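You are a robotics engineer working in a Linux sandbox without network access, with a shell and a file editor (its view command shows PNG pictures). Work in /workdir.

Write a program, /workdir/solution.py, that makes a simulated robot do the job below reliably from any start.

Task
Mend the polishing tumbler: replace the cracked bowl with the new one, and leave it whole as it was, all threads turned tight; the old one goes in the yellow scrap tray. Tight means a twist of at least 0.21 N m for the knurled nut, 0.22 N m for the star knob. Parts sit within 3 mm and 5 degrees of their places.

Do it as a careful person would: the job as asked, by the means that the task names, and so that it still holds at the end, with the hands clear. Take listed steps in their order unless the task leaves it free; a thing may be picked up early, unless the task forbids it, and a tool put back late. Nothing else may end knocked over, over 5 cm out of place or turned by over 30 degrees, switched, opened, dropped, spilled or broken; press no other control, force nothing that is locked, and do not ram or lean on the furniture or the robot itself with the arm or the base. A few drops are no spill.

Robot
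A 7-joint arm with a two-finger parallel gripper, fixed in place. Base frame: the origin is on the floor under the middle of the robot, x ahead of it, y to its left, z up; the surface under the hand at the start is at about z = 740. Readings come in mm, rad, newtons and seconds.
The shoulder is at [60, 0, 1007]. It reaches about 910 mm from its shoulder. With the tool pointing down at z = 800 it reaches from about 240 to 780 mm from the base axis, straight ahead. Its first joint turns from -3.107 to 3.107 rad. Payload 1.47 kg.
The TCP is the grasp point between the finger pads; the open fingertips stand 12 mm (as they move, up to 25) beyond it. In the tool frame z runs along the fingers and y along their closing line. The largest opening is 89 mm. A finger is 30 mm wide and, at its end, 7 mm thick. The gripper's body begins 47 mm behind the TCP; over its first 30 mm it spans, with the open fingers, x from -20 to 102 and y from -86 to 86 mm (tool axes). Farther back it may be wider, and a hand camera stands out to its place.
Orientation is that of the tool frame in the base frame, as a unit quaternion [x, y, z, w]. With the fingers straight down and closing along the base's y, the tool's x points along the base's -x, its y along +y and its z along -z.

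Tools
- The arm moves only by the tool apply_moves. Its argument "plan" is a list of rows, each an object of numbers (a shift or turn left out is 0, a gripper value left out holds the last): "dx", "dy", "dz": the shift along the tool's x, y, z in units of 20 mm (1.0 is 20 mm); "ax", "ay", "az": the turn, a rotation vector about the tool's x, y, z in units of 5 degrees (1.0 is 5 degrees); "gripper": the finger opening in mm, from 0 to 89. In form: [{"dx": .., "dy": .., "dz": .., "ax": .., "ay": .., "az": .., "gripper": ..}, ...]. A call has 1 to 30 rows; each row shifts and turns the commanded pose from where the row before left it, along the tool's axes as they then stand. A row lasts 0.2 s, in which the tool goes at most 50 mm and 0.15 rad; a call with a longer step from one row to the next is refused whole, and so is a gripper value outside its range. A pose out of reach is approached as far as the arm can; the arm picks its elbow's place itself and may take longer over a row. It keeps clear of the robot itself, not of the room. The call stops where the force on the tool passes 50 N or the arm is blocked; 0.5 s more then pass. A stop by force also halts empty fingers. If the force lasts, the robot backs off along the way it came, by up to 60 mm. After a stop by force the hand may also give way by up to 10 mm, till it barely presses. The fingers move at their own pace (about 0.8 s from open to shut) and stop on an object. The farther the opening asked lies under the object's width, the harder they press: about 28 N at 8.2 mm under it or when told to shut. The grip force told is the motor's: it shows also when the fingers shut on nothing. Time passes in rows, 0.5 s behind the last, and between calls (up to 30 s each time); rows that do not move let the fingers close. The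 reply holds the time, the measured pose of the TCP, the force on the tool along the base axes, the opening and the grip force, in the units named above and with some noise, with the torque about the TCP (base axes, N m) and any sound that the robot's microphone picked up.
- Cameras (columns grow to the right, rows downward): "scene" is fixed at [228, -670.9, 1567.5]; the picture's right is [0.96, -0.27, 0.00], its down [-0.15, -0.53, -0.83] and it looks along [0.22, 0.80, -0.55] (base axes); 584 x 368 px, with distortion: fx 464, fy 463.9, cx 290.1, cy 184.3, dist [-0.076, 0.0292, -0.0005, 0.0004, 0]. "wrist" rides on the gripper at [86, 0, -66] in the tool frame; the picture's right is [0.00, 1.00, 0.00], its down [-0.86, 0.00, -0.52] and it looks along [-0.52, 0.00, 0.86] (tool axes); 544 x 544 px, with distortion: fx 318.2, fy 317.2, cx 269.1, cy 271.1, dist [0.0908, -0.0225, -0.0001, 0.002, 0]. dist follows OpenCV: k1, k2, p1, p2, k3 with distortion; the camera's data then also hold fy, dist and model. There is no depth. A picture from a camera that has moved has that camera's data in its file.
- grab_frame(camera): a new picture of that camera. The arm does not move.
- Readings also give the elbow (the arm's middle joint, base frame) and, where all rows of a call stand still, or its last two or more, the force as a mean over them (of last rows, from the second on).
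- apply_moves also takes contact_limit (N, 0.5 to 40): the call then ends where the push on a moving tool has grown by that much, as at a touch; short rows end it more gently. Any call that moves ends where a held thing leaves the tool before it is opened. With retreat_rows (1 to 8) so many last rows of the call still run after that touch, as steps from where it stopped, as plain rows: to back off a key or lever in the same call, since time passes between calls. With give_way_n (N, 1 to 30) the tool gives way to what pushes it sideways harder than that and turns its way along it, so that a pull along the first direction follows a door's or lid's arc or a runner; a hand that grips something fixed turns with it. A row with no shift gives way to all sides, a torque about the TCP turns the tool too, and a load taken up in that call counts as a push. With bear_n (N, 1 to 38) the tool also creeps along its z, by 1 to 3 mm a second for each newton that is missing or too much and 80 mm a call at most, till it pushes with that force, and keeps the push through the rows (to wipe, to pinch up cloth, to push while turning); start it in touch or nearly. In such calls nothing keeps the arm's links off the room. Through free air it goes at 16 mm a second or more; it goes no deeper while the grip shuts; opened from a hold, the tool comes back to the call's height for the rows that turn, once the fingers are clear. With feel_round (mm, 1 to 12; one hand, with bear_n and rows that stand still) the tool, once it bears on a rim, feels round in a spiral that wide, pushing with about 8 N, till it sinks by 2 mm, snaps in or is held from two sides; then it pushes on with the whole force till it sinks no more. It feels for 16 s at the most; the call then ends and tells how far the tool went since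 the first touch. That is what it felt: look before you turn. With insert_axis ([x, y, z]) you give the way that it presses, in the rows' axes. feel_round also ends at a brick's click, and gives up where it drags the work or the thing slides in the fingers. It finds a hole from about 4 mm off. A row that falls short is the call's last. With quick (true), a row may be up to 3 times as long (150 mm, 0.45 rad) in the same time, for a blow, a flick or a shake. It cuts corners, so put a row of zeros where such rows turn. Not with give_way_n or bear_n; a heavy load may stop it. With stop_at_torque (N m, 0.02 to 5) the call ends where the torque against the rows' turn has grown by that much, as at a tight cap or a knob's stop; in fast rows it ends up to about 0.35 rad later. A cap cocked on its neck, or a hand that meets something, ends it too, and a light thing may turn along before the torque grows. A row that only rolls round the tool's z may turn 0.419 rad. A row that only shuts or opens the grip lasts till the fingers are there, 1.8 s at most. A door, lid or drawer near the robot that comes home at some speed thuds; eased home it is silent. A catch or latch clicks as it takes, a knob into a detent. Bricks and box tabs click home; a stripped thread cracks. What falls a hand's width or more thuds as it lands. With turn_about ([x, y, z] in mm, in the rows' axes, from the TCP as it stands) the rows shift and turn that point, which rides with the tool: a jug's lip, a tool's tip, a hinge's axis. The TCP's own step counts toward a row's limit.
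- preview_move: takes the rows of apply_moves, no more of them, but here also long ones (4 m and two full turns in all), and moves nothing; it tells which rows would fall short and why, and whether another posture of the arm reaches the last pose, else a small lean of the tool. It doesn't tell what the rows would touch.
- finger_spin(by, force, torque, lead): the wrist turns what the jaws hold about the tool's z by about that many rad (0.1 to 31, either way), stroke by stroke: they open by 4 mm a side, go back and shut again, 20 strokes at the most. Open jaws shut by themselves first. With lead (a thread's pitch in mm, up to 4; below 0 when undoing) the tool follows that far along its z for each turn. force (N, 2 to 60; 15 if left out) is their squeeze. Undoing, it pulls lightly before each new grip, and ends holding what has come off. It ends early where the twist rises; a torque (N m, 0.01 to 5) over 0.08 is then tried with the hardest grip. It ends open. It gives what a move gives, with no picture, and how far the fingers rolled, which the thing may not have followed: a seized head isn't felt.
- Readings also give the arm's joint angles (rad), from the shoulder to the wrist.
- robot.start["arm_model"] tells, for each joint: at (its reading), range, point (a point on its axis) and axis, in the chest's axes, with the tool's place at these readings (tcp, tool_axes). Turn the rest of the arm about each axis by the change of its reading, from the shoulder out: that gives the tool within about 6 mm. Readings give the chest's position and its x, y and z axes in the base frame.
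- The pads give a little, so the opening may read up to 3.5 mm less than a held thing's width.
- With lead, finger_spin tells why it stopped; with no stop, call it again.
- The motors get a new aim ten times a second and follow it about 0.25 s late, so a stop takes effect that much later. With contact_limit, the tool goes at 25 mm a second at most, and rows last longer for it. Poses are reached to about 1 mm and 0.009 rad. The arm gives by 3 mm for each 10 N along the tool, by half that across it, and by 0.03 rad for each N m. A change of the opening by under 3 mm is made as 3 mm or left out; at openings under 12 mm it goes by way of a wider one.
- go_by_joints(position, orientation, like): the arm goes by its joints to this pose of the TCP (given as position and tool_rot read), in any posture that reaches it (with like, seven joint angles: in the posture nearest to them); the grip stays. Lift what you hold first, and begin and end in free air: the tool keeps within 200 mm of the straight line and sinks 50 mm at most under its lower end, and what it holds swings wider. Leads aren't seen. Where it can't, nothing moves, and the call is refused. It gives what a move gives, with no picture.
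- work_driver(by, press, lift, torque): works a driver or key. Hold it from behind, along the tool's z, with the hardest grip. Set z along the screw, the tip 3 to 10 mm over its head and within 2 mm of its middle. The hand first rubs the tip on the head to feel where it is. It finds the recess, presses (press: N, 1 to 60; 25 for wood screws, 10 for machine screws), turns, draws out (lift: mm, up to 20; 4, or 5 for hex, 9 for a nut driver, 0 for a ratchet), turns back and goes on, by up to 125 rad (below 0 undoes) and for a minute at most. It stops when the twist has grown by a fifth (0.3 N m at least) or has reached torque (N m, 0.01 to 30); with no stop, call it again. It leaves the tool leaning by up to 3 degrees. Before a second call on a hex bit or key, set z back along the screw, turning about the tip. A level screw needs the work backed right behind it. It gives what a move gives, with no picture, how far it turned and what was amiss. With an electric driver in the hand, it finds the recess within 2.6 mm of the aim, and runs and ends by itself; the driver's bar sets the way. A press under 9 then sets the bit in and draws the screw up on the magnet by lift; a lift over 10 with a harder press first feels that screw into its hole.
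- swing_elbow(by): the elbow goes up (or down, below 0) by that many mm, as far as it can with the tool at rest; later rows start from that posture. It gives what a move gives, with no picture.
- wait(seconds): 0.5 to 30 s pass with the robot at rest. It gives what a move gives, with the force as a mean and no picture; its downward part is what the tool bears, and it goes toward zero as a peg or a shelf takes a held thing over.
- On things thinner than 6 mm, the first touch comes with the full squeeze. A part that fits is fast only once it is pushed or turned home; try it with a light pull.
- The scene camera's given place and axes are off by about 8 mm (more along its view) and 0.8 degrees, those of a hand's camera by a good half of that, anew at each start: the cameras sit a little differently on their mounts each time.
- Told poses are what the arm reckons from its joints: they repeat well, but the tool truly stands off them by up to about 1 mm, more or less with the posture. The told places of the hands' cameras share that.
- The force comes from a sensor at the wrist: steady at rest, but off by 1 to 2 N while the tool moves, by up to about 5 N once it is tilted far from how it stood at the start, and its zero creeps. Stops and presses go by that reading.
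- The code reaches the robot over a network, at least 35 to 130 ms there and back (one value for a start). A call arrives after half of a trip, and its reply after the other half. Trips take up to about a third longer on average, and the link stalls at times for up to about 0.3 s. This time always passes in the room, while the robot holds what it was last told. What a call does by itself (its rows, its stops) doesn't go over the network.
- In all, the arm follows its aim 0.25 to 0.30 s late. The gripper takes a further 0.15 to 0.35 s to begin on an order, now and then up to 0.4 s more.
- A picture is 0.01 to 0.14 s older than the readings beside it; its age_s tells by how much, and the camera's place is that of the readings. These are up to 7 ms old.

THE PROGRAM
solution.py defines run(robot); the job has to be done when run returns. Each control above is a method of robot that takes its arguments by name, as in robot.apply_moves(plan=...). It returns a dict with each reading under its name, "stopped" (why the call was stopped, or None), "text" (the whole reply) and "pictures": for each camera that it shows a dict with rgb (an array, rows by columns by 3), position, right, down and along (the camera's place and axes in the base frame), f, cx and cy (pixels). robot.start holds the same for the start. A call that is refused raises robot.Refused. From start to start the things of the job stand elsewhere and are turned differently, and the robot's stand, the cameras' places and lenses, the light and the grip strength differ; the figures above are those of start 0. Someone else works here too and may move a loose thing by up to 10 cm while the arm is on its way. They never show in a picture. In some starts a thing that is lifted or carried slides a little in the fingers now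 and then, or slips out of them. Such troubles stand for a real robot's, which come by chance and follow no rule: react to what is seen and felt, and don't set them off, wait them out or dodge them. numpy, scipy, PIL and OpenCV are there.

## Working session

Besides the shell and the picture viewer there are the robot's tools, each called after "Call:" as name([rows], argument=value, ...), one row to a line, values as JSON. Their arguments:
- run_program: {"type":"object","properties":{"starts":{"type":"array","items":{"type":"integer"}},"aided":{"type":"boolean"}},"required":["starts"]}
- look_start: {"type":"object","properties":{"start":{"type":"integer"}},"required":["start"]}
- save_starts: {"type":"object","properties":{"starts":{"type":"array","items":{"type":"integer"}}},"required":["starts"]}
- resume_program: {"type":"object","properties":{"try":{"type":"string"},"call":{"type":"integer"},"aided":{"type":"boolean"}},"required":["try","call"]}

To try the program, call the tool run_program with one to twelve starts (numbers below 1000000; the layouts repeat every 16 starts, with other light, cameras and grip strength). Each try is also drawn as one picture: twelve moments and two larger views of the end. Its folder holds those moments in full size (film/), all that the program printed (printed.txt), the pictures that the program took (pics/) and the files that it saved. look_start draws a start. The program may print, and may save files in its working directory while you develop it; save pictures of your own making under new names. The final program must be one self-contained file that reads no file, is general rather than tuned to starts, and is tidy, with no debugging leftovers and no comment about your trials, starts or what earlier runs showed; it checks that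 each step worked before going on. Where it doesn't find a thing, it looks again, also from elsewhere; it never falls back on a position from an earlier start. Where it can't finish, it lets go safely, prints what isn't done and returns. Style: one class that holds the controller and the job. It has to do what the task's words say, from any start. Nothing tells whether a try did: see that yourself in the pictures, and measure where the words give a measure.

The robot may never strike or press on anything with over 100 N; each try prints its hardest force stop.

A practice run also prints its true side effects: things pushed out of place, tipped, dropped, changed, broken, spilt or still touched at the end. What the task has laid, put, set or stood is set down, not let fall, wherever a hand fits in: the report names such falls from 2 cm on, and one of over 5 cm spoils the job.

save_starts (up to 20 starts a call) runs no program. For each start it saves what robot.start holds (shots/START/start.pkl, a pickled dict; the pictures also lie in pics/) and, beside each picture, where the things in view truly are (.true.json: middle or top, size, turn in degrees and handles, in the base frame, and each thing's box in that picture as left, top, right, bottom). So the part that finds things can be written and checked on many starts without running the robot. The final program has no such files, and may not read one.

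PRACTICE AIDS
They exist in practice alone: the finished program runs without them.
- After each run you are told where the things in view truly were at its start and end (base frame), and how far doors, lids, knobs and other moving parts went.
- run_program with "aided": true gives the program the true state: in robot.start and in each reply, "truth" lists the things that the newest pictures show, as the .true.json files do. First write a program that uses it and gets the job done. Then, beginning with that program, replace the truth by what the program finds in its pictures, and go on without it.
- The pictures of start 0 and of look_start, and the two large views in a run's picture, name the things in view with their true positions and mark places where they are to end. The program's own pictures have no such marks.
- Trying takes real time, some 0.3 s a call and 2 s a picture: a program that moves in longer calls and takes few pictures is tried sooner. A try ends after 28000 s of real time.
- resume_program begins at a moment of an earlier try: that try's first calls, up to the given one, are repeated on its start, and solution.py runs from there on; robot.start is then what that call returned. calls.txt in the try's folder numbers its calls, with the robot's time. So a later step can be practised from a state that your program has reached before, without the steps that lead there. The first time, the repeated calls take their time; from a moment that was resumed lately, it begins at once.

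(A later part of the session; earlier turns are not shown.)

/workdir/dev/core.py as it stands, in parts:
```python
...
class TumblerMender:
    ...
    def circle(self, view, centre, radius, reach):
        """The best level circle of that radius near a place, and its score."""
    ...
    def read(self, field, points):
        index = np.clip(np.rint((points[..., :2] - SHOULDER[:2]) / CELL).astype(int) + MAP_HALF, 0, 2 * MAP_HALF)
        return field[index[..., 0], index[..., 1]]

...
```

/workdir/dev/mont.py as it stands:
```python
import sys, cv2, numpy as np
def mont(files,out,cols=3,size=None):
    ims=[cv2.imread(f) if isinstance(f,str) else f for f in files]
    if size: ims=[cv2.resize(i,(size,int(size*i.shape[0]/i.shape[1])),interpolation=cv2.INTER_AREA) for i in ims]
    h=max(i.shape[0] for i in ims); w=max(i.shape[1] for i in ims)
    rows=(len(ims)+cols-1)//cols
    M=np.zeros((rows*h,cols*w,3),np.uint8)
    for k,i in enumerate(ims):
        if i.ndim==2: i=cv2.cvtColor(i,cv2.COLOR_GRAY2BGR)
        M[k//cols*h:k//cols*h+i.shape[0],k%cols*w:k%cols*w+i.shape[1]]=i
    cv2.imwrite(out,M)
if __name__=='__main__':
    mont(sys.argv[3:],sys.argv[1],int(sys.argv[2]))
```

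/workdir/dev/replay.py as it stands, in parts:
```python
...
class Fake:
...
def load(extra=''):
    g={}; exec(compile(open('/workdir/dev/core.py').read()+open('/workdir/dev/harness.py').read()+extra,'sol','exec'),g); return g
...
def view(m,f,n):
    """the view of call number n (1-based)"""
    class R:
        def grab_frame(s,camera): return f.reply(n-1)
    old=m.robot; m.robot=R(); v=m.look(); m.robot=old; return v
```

```bash
cd /workdir/runs; cat > /workdir/dev/tr.sh <<'EOF'
#!/bin/sh
# tr.sh RUN [grep-args]: compact trace
cat /workdir/runs/$1/trace.txt | sed 's/stopped in row \([0-9]*\): the force on the tool changed.*/CONTACT/; s/{.contact_limit.: \([0-9.]*\)}/cl\1/; s/stopped in row \([0-9]*\): the torque grew.*/TORQUE\1/; s/{.stop_at_torque.: \([0-9.]*\)}/tq\1/; s/, /,/g' | cut -c1-${2:-170}
EOF
chmod +x /workdir/dev/tr.sh; for s in 1 2 3 6 9 10; do echo "#### $s"; /workdir/dev/tr.sh 013_start$s | grep -B1 -A0 -E '^ feel .*True|^!!|^==' | grep -v -E '^--|^ feel|apply[0-9]+  t.* F.*[0-9] *$|go_by' | cut -c1-130; done | awk '!/p\[[0-9.]*,[0-9.-]*,(76|77|78|82)[0-9]\./' | head -150
```

```text
#### 1
  #23 apply1 cl3.0 t32.9 p[632.3,314.6,975.1] F[-0.2,0.1,0.6] Tz0.0 g19.9 j7 1.995 CONTACT
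 choose (lid,arr,([0.0,0.0,-38.0]),(0.00,0.09,0.17)) -> {score=61.45 foot=[456.0,324.0,740.0] point=[456.0,324.0,778.0] roll=0.00 
== transfer (knob,lay_aside)
== transfer (fibre,lay_aside)
== transfer (lid,lay_aside)
== transfer (nut,lay_aside)
== transfer (steel,lay_aside)
== transfer (cushion,lay_aside)
!! take_off: LookupError('the rubber cushion was missed')
== transfer (old,scrap)
== transfer (new,put_on)
  #165 apply3 cl3.0 t369.5 p[569.3,283.3,969.5] F[-0.6,-1.4,-0.8] Tz-0.09 g4.9 j7 1.7 CONTACT
  #171 apply3 cl3.0 t378.4 p[569.5,283.2,969.0] F[-0.9,-1.9,-0.7] Tz-0.11 g4.9 j7 1.695 CONTACT
  #177 apply3 cl3.0 t386.4 p[569.4,283.4,990.5] F[-0.1,-1.1,-1.7] Tz-0.05 g4.9 j7 1.682 CONTACT
  #183 apply3 cl3.0 t394.5 p[569.7,283.1,968.7] F[-0.8,-1.9,-0.7] Tz-0.13 g4.9 j7 1.686 CONTACT
  #189 apply3 cl3.0 t402.8 p[569.8,283.2,986.3] F[-0.5,-1.1,-1.8] Tz-0.06 g4.9 j7 1.674 CONTACT
!! put_on: RuntimeError('the new bowl does not go on the stud')
  #191 apply7 cl3.0 t407.7 p[569.1,283.5,991.3] F[-0.3,-0.8,-1.5] Tz-0.06 g4.9 j7 1.67 CONTACT
#### 2
  #23 apply1 cl3.0 t34.6 p[480.3,485.4,976.0] F[-0.3,-0.2,1.1] Tz-0.01 g19.1 j7 2.025 CONTACT
 choose (lid,arr,([0.0,0.0,-38.0]),(0.00,0.09,0.17)) -> {score=34.85 foot=[738.0,192.0,740.0] point=[738.0,192.0,778.0] roll=0.00 
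== transfer (knob,lay_aside)
== transfer (fibre,lay_aside)
== transfer (lid,lay_aside)
== transfer (nut,lay_aside)
  #93 apply2 cl8.0 t241.7 p[479.7,485.9,937.1] F[0.5,0.2,-0.4] Tz0.01 g27.3 j7 -2.117 CONTACT
!! take_off: RuntimeError('the knurled nut is stuck on the stud')
  #94 apply5 cl3.0 t243.0 p[480.9,485.8,925.9] F[2.1,1.1,-1.2] Tz0.0 g27.3 j7 -2.115 CONTACT
#### 3
  #23 apply1 cl3.0 t31.1 p[366.8,365.5,976.2] F[-0.3,-0.6,1.0] Tz0.01 g20.5 j7 2.196 CONTACT
 choose (lid,arr,([0.0,0.0,-38.0]),(0.00,0.09,0.17)) -> {score=61.49 foot=[510.0,468.0,740.0] point=[510.0,468.0,778.0] roll=0.00 
== transfer (knob,lay_aside)
== transfer (fibre,lay_aside)
== transfer (lid,lay_aside)
== transfer (nut,lay_aside)
  #95 apply1 cl5.0 t262.2 p[367.9,366.0,930.0] F[0.3,-1.1,-0.2] Tz0.01 g27.3 j7 -2.162 CONTACT
== transfer (steel,lay_aside)
== transfer (cushion,lay_aside)
  #127 apply3 cl8.0 t322.4 p[368.2,366.5,904.1] F[0.8,-1.4,2.5] Tz0.01 g28.8 j7 0.037 stopped in row 1: the held thing left the to
!! take_off: LookupError('the rubber cushion slipped from the fingers')
== transfer (old,scrap)
== transfer (new,put_on)
  #167 apply3 cl3.0 t400.0 p[320.7,309.8,932.1] F[0.5,-2.3,-1.1] Tz-0.1 g5.6 j7 1.517 CONTACT
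  #173 apply3 cl3.0 t411.4 p[320.7,309.9,953.5] F[0.2,-1.9,-1.0] Tz-0.06 g5.3 j7 1.51 CONTACT
  #179 apply3 cl3.0 t422.9 p[321.0,310.1,928.9] F[-0.2,-2.0,-1.0] Tz-0.09 g5.3 j7 1.513 CONTACT
  #185 apply3 cl3.0 t436.5 p[320.8,309.9,902.1] F[0.2,-3.2,0.7] Tz-0.14 g5.6 j7 1.522 CONTACT
== transfer (cushion,put_on)
== transfer (steel,put_on)
  #215 apply2 cl3.0 t483.9 p[368.8,364.4,905.4] F[-0.8,-0.8,0.8] Tz0.0 g28.8 j7 0.023 CONTACT
== transfer (nut,put_on)
  #230 apply2 cl3.0 t510.1 p[368.1,364.5,918.5] F[-0.2,-0.6,1.2] Tz0.01 g27.3 j7 -2.154 CONTACT
== transfer (lid,put_on)
  #265 apply2 cl3.0 t619.6 p[369.1,365.6,927.5] F[-0.3,-0.5,0.7] Tz0.01 g42.5 j7 0.035 CONTACT
== transfer (fibre,put_on)
  #280 apply1 cl3.0 t639.7 p[369.3,365.1,950.8] F[-0.4,-0.6,0.9] Tz0.0 g27.3 j7 0.017 CONTACT
== transfer (knob,put_on)
  #295 apply1 cl3.0 t662.2 p[367.7,364.2,963.5] F[2.7,-1.1,0.3] Tz-0.01 g37.2 j7 -2.187 CONTACT
  #308 finge0 {'by': 3.0,'force': 25.0,'torque': 0.3,'lead': 1.0} t749.4 p[368.2,364.7,962.0] F[-0.6,-0.6,0.3] Tz0.0 g56.4 j7 2.26
!! put_on: RuntimeError('the star knob does not tighten')
#### 6
  #23 apply1 cl3.0 t30.7 p[486.2,372.8,976.3] F[-0.5,0.0,1.0] Tz0.0 g20.0 j7 2.063 CONTACT
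 choose (lid,arr,([0.0,0.0,-38.0]),(0.00,0.09,0.17)) -> {score=57.71 foot=[324.0,438.0,740.0] point=[324.0,438.0,778.0] roll=-0.60
== transfer (knob,lay_aside)
== transfer (fibre,lay_aside)
== transfer (lid,lay_aside)
== transfer (nut,lay_aside)
== transfer (steel,lay_aside)
== transfer (cushion,lay_aside)
== transfer (old,scrap)
== transfer (new,put_on)
  #154 apply3 cl3.0 t361.4 p[430.4,326.0,902.2] F[-0.2,-0.6,-1.0] Tz-0.04 g5.1 j7 1.667 CONTACT
== transfer (cushion,put_on)
== transfer (steel,put_on)
  #184 apply2 cl3.0 t409.9 p[486.8,372.0,904.4] F[-0.5,-0.2,0.3] Tz0.0 g28.5 j7 0.244 CONTACT
== transfer (nut,put_on)
  #199 apply2 cl3.0 t434.7 p[487.0,371.7,927.8] F[-0.6,-0.1,-0.4] Tz0.0 g28.0 j7 -1.806 CONTACT
  #205 apply2 cl3.0 t443.7 p[486.2,372.0,918.5] F[-0.6,-0.2,0.5] Tz0.02 g27.5 j7 -1.808 CONTACT
== transfer (lid,put_on)
  #240 apply2 cl3.0 t571.7 p[486.8,372.6,928.1] F[-0.3,0.5,0.7] Tz0.03 g42.4 j7 0.148 CONTACT
== transfer (fibre,put_on)
  #255 apply1 cl3.0 t591.9 p[486.0,372.2,951.6] F[-0.8,0.5,1.1] Tz0.0 g27.2 j7 0.136 CONTACT
== transfer (knob,put_on)
  #270 apply1 cl3.0 t613.1 p[486.3,372.1,963.7] F[1.3,-1.5,0.3] Tz0.0 g37.6 j7 -2.059 CONTACT
#### 9
  #23 apply1 cl3.0 t34.3 p[517.4,417.9,975.6] F[-0.2,0.0,1.0] Tz0.0 g19.9 j7 2.019 CONTACT
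 choose (lid,arr,([0.0,0.0,-38.0]),(0.00,0.09,0.17)) -> {score=61.37 foot=[342.0,390.0,740.0] point=[342.0,390.0,778.0] roll=0.00 
== transfer (knob,lay_aside)
== transfer (fibre,lay_aside)
== transfer (lid,lay_aside)
== transfer (nut,lay_aside)
== transfer (steel,lay_aside)
== transfer (cushion,lay_aside)
== transfer (old,scrap)
== transfer (new,put_on)
  #154 apply3 cl3.0 t360.6 p[464.1,368.9,921.1] F[-0.3,-1.0,-2.3] Tz-0.04 g4.8 j7 -1.178 CONTACT
  #160 apply3 cl3.0 t374.3 p[464.1,368.8,904.7] F[-0.5,-1.2,-1.6] Tz-0.07 g4.8 j7 -1.171 CONTACT
  #166 apply3 cl3.0 t388.9 p[463.8,368.9,900.8] F[0.0,-0.7,0.2] Tz-0.04 g4.8 j7 -1.176 CONTACT
== transfer (cushion,put_on)
== transfer (steel,put_on)
  #196 apply2 cl3.0 t435.4 p[518.2,418.5,904.4] F[-0.4,-0.1,-0.5] Tz0.0 g28.9 j7 0.319 CONTACT
== transfer (nut,put_on)
  #211 apply2 cl3.0 t458.0 p[517.4,417.4,917.8] F[-0.1,0.4,0.2] Tz0.0 g27.2 j7 -1.758 CONTACT
== transfer (lid,put_on)
  #246 apply2 cl3.0 t562.5 p[518.0,418.3,949.5] F[-0.8,0.0,-1.5] Tz-0.01 g42.8 j7 0.255 CONTACT
  #252 apply2 cl3.0 t570.1 p[518.1,418.6,949.1] F[-1.3,-0.6,-1.3] Tz0.0 g42.8 j7 0.248 CONTACT
  #258 apply2 cl3.0 t577.8 p[518.0,418.3,948.9] F[-1.7,-0.6,-1.1] Tz0.0 g42.8 j7 0.241 CONTACT
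  #264 apply2 cl3.0 t586.5 p[517.9,418.5,926.0] F[-1.0,0.0,-0.2] Tz0.03 g42.8 j7 0.244 CONTACT
== transfer (fibre,put_on)
  #279 apply1 cl3.0 t608.2 p[517.4,418.3,949.9] F[-0.6,0.0,0.3] Tz0.0 g27.9 j7 0.236 CONTACT
== transfer (knob,put_on)
  #293 apply1 cl5.0 t628.2 p[517.0,418.3,971.2] F[-0.8,-0.5,-0.3] Tz-0.01 g36.5 j7 -1.864 CONTACT
  #295 apply1 cl3.0 t647.4 p[517.2,417.2,963.2] F[-0.3,0.3,0.0] Tz-0.01 g36.5 j7 -1.869 CONTACT
#### 10
  #23 apply1 cl3.0 t34.6 p[457.5,452.6,975.3] F[-0.4,-0.3,0.8] Tz0.01 g19.5 j7 2.0 CONTACT
 choose (lid,arr,([0.0,0.0,-38.0]),(0.00,0.09,0.17)) -> {score=51.18 foot=[630.0,456.0,740.0] point=[630.0,456.0,778.0] roll=0.00 
== transfer (knob,lay_aside)
== transfer (fibre,lay_aside)
== transfer (lid,lay_aside)
== transfer (nut,lay_aside)
  #93 apply2 cl8.0 t245.3 p[457.9,453.9,936.6] F[0.4,-0.9,-0.1] Tz0.0 g27.3 j7 -2.157 CONTACT
!! take_off: RuntimeError('the knurled nut is stuck on the stud')
  #94 apply5 cl3.0 t246.8 p[458.3,453.9,926.3] F[0.1,-0.9,0.1] Tz0.01 g27.3 j7 -2.155 CONTACT
```

```bash
cd /workdir/runs; for s in 1 3; do echo "#### $s"; /workdir/dev/tr.sh 013_start$s | sed -n '/== transfer (cushion,lay/,/== transfer (old/p' | cut -c1-140; done; for s in 2 5 6 7 8 9 10 11; do /workdir/dev/tr.sh 013_start$s | sed -n '/== transfer (cushion,lay/,/== transfer (old/p' | grep -A3 'feel (900' | cut -c1-100; done
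```

```text
#### 1
== transfer (cushion,lay_aside)
  #119 apply1  t282.9 p[438.2,160.6,823.6] F[0.2,0.3,-0.4] Tz0.01 g47.9 j7 0.005  
  #120 apply13  t286.8 p[632.0,317.1,997.1] F[-0.1,0.5,-0.5] Tz-0.01 g47.9 j7 0.044  
  #121 pic
 spot (view,old,[632.48,315.46,825.0],120) -> {foot=[631.59,315.28,825.0] score=0.73} 
 follow_stud (view) -> True axis [632.51,314.93]
  #122 apply1  t288.5 p[632.7,316.4,983.0] F[-0.1,0.4,-0.7] Tz0.01 g47.6 j7 0.044  
  #123 apply3 cl4.0 t292.4 p[632.5,316.0,899.0] F[0.0,0.3,-0.2] Tz0.02 g47.9 j7 0.052  
 feel (900.00,4.00) -> False err [-0.01,1.07,-0.45]
  #124 apply1  t293.8 p[632.2,317.5,902.2] F[-0.6,1.0,3.3] Tz0.0 g30.1 j7 0.052  
  #125 apply1  t295.2 p[632.4,316.0,899.3] F[-0.2,0.3,-0.4] Tz0.0 g47.9 j7 0.051  
!! take_off: LookupError('the rubber cushion was missed')
  #126 apply1  t295.9 p[632.3,316.2,899.4] F[0.1,0.2,-0.2] Tz0.0 g47.9 j7 0.051  
  #127 apply5  t297.5 p[632.1,315.8,995.9] F[0.1,0.4,-0.4] Tz0.01 g47.9 j7 0.04  
  #128 pic
 spot (view,old,[632.51,314.93,825.0],120) -> {foot=[632.52,316.55,825.0] score=0.72} 
 follow_stud (view) -> True axis [632.56,314.71]
  #129 apply1  t298.4 p[632.4,315.9,984.4] F[-0.1,0.3,-0.2] Tz0.0 g47.9 j7 0.042  
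  #130 apply3 cl4.0 t302.3 p[632.1,315.9,899.3] F[0.0,0.5,-0.1] Tz-0.01 g47.9 j7 0.051  
 feel (900.00,4.00) -> False err [-0.46,1.19,-0.15]
  #131 apply1  t304.0 p[632.4,315.4,899.6] F[0.3,-0.1,-0.3] Tz0.0 g36.0 j7 0.056  
  #132 apply3 cl8.0 t307.9 p[632.6,316.2,982.2] F[0.0,0.4,-0.5] Tz0.0 g36.0 j7 0.047  
 feel (983.00,8.00) -> False err [0.04,1.49,-0.25]
 choose (cushion,[[438.5,112.0,753.0]],([0.0,0.0,-29.0]),(0.00)) -> {score=21.80 foot=[438.5,112.0,753.0] point=[438.5,112.0,782.0] roll=-1.
  #133 apply17  t312.2 p[439.1,112.7,831.3] F[0.0,0.4,-0.5] Tz0.0 g36.0 j7 -1.196  
  #134 pic
 spot (view,cushion,[439.1,112.7,802.85],10) -> {foot=[438.66,113.84,802.85] score=0.76} 
 weigh_up (cushion,view) -> True offset [1.1,0.53,-29.0]
  #135 apply1  t313.0 p[438.8,111.6,821.4] F[0.0,0.4,-0.6] Tz0.0 g36.0 j7 -1.194  
  #136 apply1 cl4.0 t314.7 p[439.0,111.8,793.3] F[0.0,0.5,-0.7] Tz0.0 g36.0 j7 -1.178  
  #137 apply1 cl3.0 t316.1 p[439.4,111.9,782.1] F[0.1,0.2,0.2] Tz0.0 g36.0 j7 -1.169 CONTACT
 feel (772.00) -> True err [0.47,1.04,0.0]
  #138 apply1  t317.3 p[439.4,111.9,782.0] F[0.2,0.4,-0.5] Tz0.0 g47.9 j7 -1.169  
  #139 apply2  t318.2 p[438.2,111.4,827.6] F[0.2,0.4,-0.4] Tz0.0 g47.9 j7 -1.197  
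== transfer (old,scrap)
#### 3
== transfer (cushion,lay_aside)
  #121 apply1  t312.4 p[335.9,162.2,824.6] F[-0.3,-0.5,0.1] Tz0.01 g47.7 j7 -0.923  
  #122 apply12  t315.4 p[367.7,366.2,996.5] F[0.2,-0.5,0.2] Tz0.01 g47.7 j7 0.007  
  #123 pic
 spot (view,old,[368.16,365.1,825.0],120) -> {foot=[368.01,365.28,825.0] score=0.72} 
 follow_stud (view) -> True axis [368.12,365.0]
  #124 apply1  t316.4 p[367.8,365.9,985.1] F[-0.2,-0.7,0.4] Tz0.01 g47.7 j7 0.005  
  #125 apply3 cl4.0 t320.4 p[367.9,366.3,900.9] F[-0.1,-0.6,0.2] Tz0.01 g47.7 j7 0.037  
 feel (900.00,4.00) -> False err [-0.22,1.3,0.35]
  #126 apply1  t321.9 p[368.2,365.6,901.7] F[1.3,-5.3,7.6] Tz0.05 g34.1 j7 0.037  
  #127 apply3 cl8.0 t322.4 p[368.2,366.5,904.1] F[0.8,-1.4,2.5] Tz0.01 g28.8 j7 0.037 stopped in row 1: the held thing left the tool; the co
!! take_off: LookupError('the rubber cushion slipped from the fingers')
  #128 apply1  t323.7 p[368.1,366.5,904.0] F[0.1,-0.8,0.4] Tz0.01 g48.0 j7 0.037  
  #129 apply5  t325.3 p[368.2,365.1,996.6] F[-0.3,-0.6,0.2] Tz0.0 g48.0 j7 0.003  
  #130 pic
 spot (view,old,[368.12,365.0,825.0],120) -> {foot=[368.07,366.21,825.0] score=0.69} 
 follow_stud (view) -> True axis [367.93,364.77]
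  #131 apply1  t326.3 p[367.9,364.1,984.0] F[0.1,-0.7,0.4] Tz0.02 g48.0 j7 0.003  
  #132 apply3 cl4.0 t330.3 p[368.1,364.8,899.9] F[-0.1,-0.6,0.2] Tz0.01 g48.0 j7 0.037  
 feel (900.00,4.00) -> False err [0.17,0.03,-0.65]
  #133 apply1  t332.1 p[368.2,364.9,900.2] F[-0.3,-0.7,0.2] Tz0.01 g35.6 j7 0.037  
  #134 apply3 cl8.0 t336.0 p[368.1,364.7,983.6] F[-0.4,-0.9,-0.1] Tz0.0 g35.6 j7 0.005  
 feel (983.00,8.00) -> False err [0.17,-0.07,0.05]
 choose (cushion,[[336.83,210.38,753.0]],([0.0,0.0,-29.0]),(0.00)) -> {score=20.90 foot=[336.83,210.38,753.0] point=[336.83,210.38,782.0] ro
  #135 apply28  t342.6 p[336.2,211.1,831.4] F[-0.2,-0.7,0.2] Tz0.02 g35.6 j7 1.986  
  #136 pic
 spot (view,cushion,[336.2,211.1,801.85],10) -> {foot=[336.33,212.27,801.85] score=0.76} 
 weigh_up (cushion,view) -> True offset [-1.14,0.27,-29.0]
  #137 apply1  t343.5 p[336.5,209.8,822.0] F[-0.4,-0.3,0.1] Tz0.01 g35.6 j7 2.004  
  #138 apply1 cl4.0 t345.3 p[336.5,209.6,794.5] F[0.0,-0.7,0.2] Tz0.02 g35.6 j7 2.053  
  #139 apply1 cl3.0 t346.8 p[336.6,210.1,781.5] F[-0.2,-0.5,0.2] Tz0.01 g35.6 j7 2.093 CONTACT
 feel (772.00) -> True err [-0.1,0.89,0.0]
  #140 apply1  t348.1 p[336.6,210.2,781.5] F[-0.3,-0.6,0.3] Tz0.01 g47.7 j7 2.093  
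  #141 apply2  t349.1 p[335.6,209.3,827.1] F[-0.2,-0.7,0.6] Tz0.0 g47.7 j7 1.993  
== transfer (old,scrap)
 feel (900.00,4.00) -> False err [0.05,1.06,0.45]
  #120 apply1  t291.2 p[485.9,373.0,901.2] F[-0.4,0.0,0.4] Tz0.0 g35.2 j7 0.08  
  #121 apply3 cl8.0 t295.1 p[485.6,372.9,984.1] F[-0.5,0.3,-0.2] Tz0.01 g35.2 j7 0.063  
 feel (983.00,8.00) -> False err [-0.15,0.76,0.45]
 feel (900.00,4.00) -> False err [-0.09,1.0,0.05]
  #120 apply1  t292.2 p[517.4,418.5,899.9] F[0.1,-0.3,0.0] Tz0.0 g35.9 j7 0.089  
  #121 apply3 cl8.0 t296.1 p[517.2,418.3,983.5] F[-0.2,-0.2,-0.3] Tz0.0 g35.9 j7 0.075  
 feel (983.00,8.00) -> False err [-0.29,0.8,0.55]
```

```bash
cd /workdir/runs; ls 013_start0/pics | head -50; ls 013_start0; python3 ../dev/mont.py /tmp/m.png 3 $(ls 013_start0/pics/*wrist.png | sed -n '17,22p')
```

```text
000_scene.json
000_scene.png
000_wrist.json
000_wrist.png
006_wrist.json
006_wrist.png
008_wrist.json
008_wrist.png
011_wrist.json
011_wrist.png
014_wrist.json
014_wrist.png
016_wrist.json
016_wrist.png
018_wrist.json
018_wrist.png
021_wrist.json
021_wrist.png
023_wrist.json
023_wrist.png
026_wrist.json
026_wrist.png
033_wrist.json
033_wrist.png
058_wrist.json
058_wrist.png
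068_wrist.json
068_wrist.png
076_wrist.json
076_wrist.png
085_wrist.json
085_wrist.png
093_wrist.json
093_wrist.png
102_wrist.json
102_wrist.png
124_wrist.json
124_wrist.png
132_wrist.json
132_wrist.png
139_wrist.json
139_wrist.png
148_wrist.json
148_wrist.png
155_wrist.json
155_wrist.png
164_wrist.json
164_wrist.png
171_wrist.json
171_wrist.png
calls.pkl
calls.txt
film
film.png
pics
printed.txt
solution.py
trace.txt
```

View /tmp/m.png

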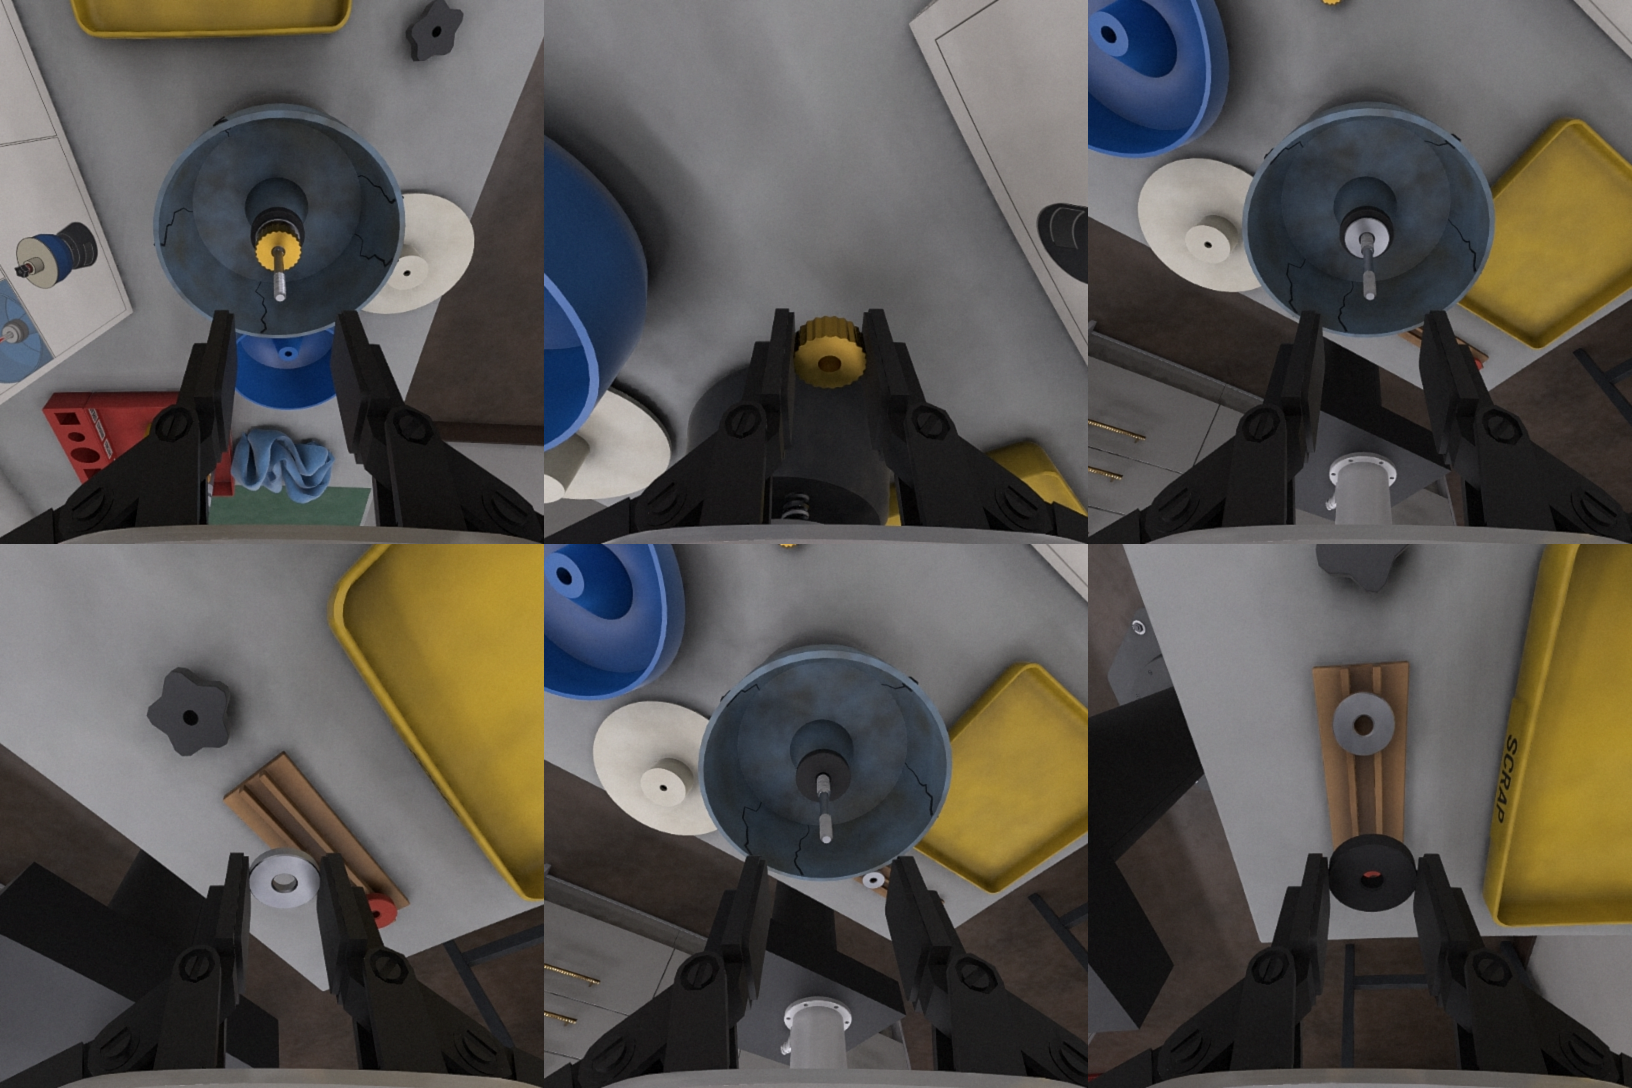

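```bash
cd /workdir; cat dev/mont.py; ls runs/013_start0/pics/*wrist.png | sed -n '17,22p'; cat runs/013_start0/printed.txt | tail -20
```

```text
import sys, cv2, numpy as np
def mont(files,out,cols=3,size=None):
    ims=[cv2.imread(f) if isinstance(f,str) else f for f in files]
    if size: ims=[cv2.resize(i,(size,int(size*i.shape[0]/i.shape[1])),interpolation=cv2.INTER_AREA) for i in ims]
    h=max(i.shape[0] for i in ims); w=max(i.shape[1] for i in ims)
    rows=(len(ims)+cols-1)//cols
    M=np.zeros((rows*h,cols*w,3),np.uint8)
    for k,i in enumerate(ims):
        if i.ndim==2: i=cv2.cvtColor(i,cv2.COLOR_GRAY2BGR)
        M[k//cols*h:k//cols*h+i.shape[0],k%cols*w:k%cols*w+i.shape[1]]=i
    cv2.imwrite(out,M)
if __name__=='__main__':
    mont(sys.argv[3:],sys.argv[1],int(sys.argv[2]))
runs/013_start0/pics/102_wrist.png
runs/013_start0/pics/124_wrist.png
runs/013_start0/pics/132_wrist.png
runs/013_start0/pics/139_wrist.png
runs/013_start0/pics/148_wrist.png
runs/013_start0/pics/155_wrist.png
The tumbler is mended.
t 679.0 calls 294
```

```bash
cd /workdir/runs; python3 ../dev/mont.py /tmp/m.png 3 $(ls 013_start0/pics/*wrist.png | sed -n '23,26p') $(ls 013_start9/pics/*wrist.png | sed -n '24,25p'); python3 - <<'EOF'
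import pickle
d=pickle.load(open('/workdir/runs/013_start0/calls.pkl','rb'))
for t in d['start']['truth']: print({k:v for k,v in t.items() if k not in ('box',)})
EOF
```

```text
{'name': 'tumbler base', 'centre': [509.0, 336.0, 843.0], 'size': [148.0, 148.0, 206.0], 'yaw': -91.0, 'tilt': 0, 'foot_top_z': [740.0, 946.0]}
{'name': 'new bowl', 'centre': [489.0, 541.0, 775.0], 'size': [151.0, 151.0, 70.0], 'yaw': -52.0, 'tilt': 0, 'foot_top_z': [740.0, 810.0]}
{'name': 'tumbler lid', 'centre': [509.0, 336.0, 907.0], 'size': [156.0, 156.0, 36.0], 'yaw': -91.0, 'tilt': 0, 'foot_top_z': [889.0, 925.0]}
{'name': 'red fibre washer', 'centre': [509.0, 336.0, 928.0], 'size': [28.0, 28.0, 6.0], 'yaw': -91.0, 'tilt': 0, 'foot_top_z': [925.0, 931.0]}
{'name': 'star knob', 'centre': [509.0, 336.0, 941.0], 'size': [38.0, 38.0, 20.0], 'yaw': -91.0, 'tilt': 0, 'foot_top_z': [931.0, 951.0]}
{'name': 'cracked bowl', 'centre': [509.0, 336.0, 860.0], 'size': [151.0, 151.0, 70.0], 'yaw': -91.0, 'tilt': 0, 'foot_top_z': [825.0, 895.0]}
{'name': 'yellow scrap tray', 'top': [560.0, 126.0, 744.0], 'size': [190.0, 190.0], 'yaw': 92.0}
{'name': 'ribbed washer rest', 'centre': [388.0, 110.0, 746.0], 'size': [140.0, 44.0, 13.0], 'yaw': -90.0, 'tilt': 0, 'foot_top_z': [740.0, 753.0]}
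```

View /tmp/m.png

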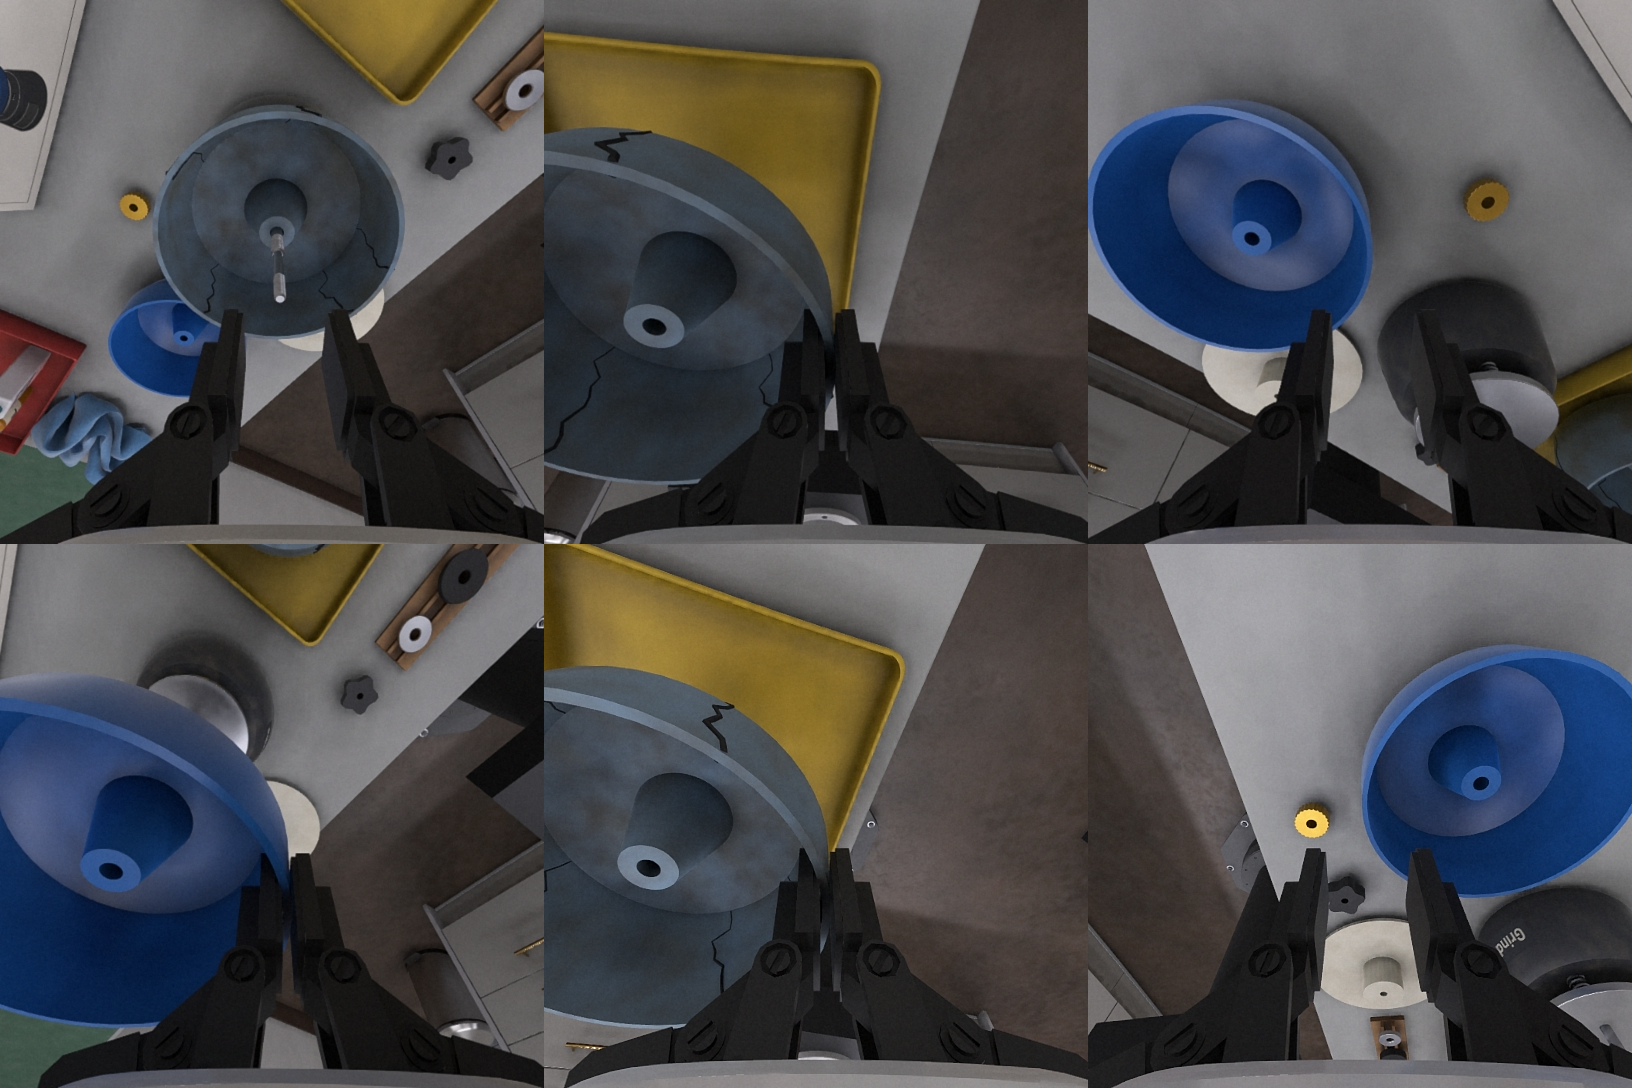

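```bash
cd /workdir/dev; cat > /tmp/t.py <<'EOF'
import sys; sys.path.insert(0,'/workdir/dev')
from replay import *
import pickle
for run in ('013_start0','013_start6','013_start9','013_start1','013_start3'):
    g=load(); f=Fake(run); m=g['TumblerMender'](f)
    tr=open(f.dir+'/trace.txt').read().split('\n')
    cal=[l for l in tr if l.startswith(' calibrate')][0]
    mount=np.array(eval(cal.split('mount ')[1].split(' datum')[0]))/[1,1,1,100,100,100]; m.mount=mount
    axis=np.array(eval(cal.split('axis ')[1].split(' mount')[0]))
    k=[i for i,l in enumerate(tr) if l.startswith(' weigh_up (new')][0]; n=int(tr[k-1].split('#')[1].split()[0])
    v=view(m,f,n)
    res=[(round(float(s),2),r,z,np.round(c[:2]-axis,1).tolist()) for r in np.arange(40,62,1.) for z in (825,) for c,s in [m.circle(v,np.append(axis,z),r,8)]]
    print(run,n,sorted(res,reverse=True)[:3])
EOF
python3 /tmp/t.py
```

```text
013_start0 151 [(0.39, np.float64(49.0), 825, [0.2, -1.5]), (0.39, np.float64(47.0), 825, [0.1, -3.8]), (0.39, np.float64(44.0), 825, [-0.2, -7.7])]
013_start6 151 [(0.54, np.float64(49.0), 825, [0.9, -1.8]), (0.51, np.float64(50.0), 825, [0.8, -0.5]), (0.49, np.float64(48.0), 825, [0.4, -2.7])]
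013_start9 151 [(0.41, np.float64(49.0), 825, [-1.3, 0.5]), (0.41, np.float64(47.0), 825, [-3.5, 0.7]), (0.4, np.float64(50.0), 825, [-0.0, 0.5])]
013_start1 162 [(0.34, np.float64(53.0), 825, [1.6, 2.7]), (0.34, np.float64(52.0), 825, [0.3, 1.2]), (0.34, np.float64(49.0), 825, [1.0, -2.2])]
013_start3 164 [(0.46, np.float64(47.0), 825, [0.6, -3.9]), (0.42, np.float64(48.0), 825, [1.1, -2.8]), (0.42, np.float64(46.0), 825, [0.1, -4.8])]
```

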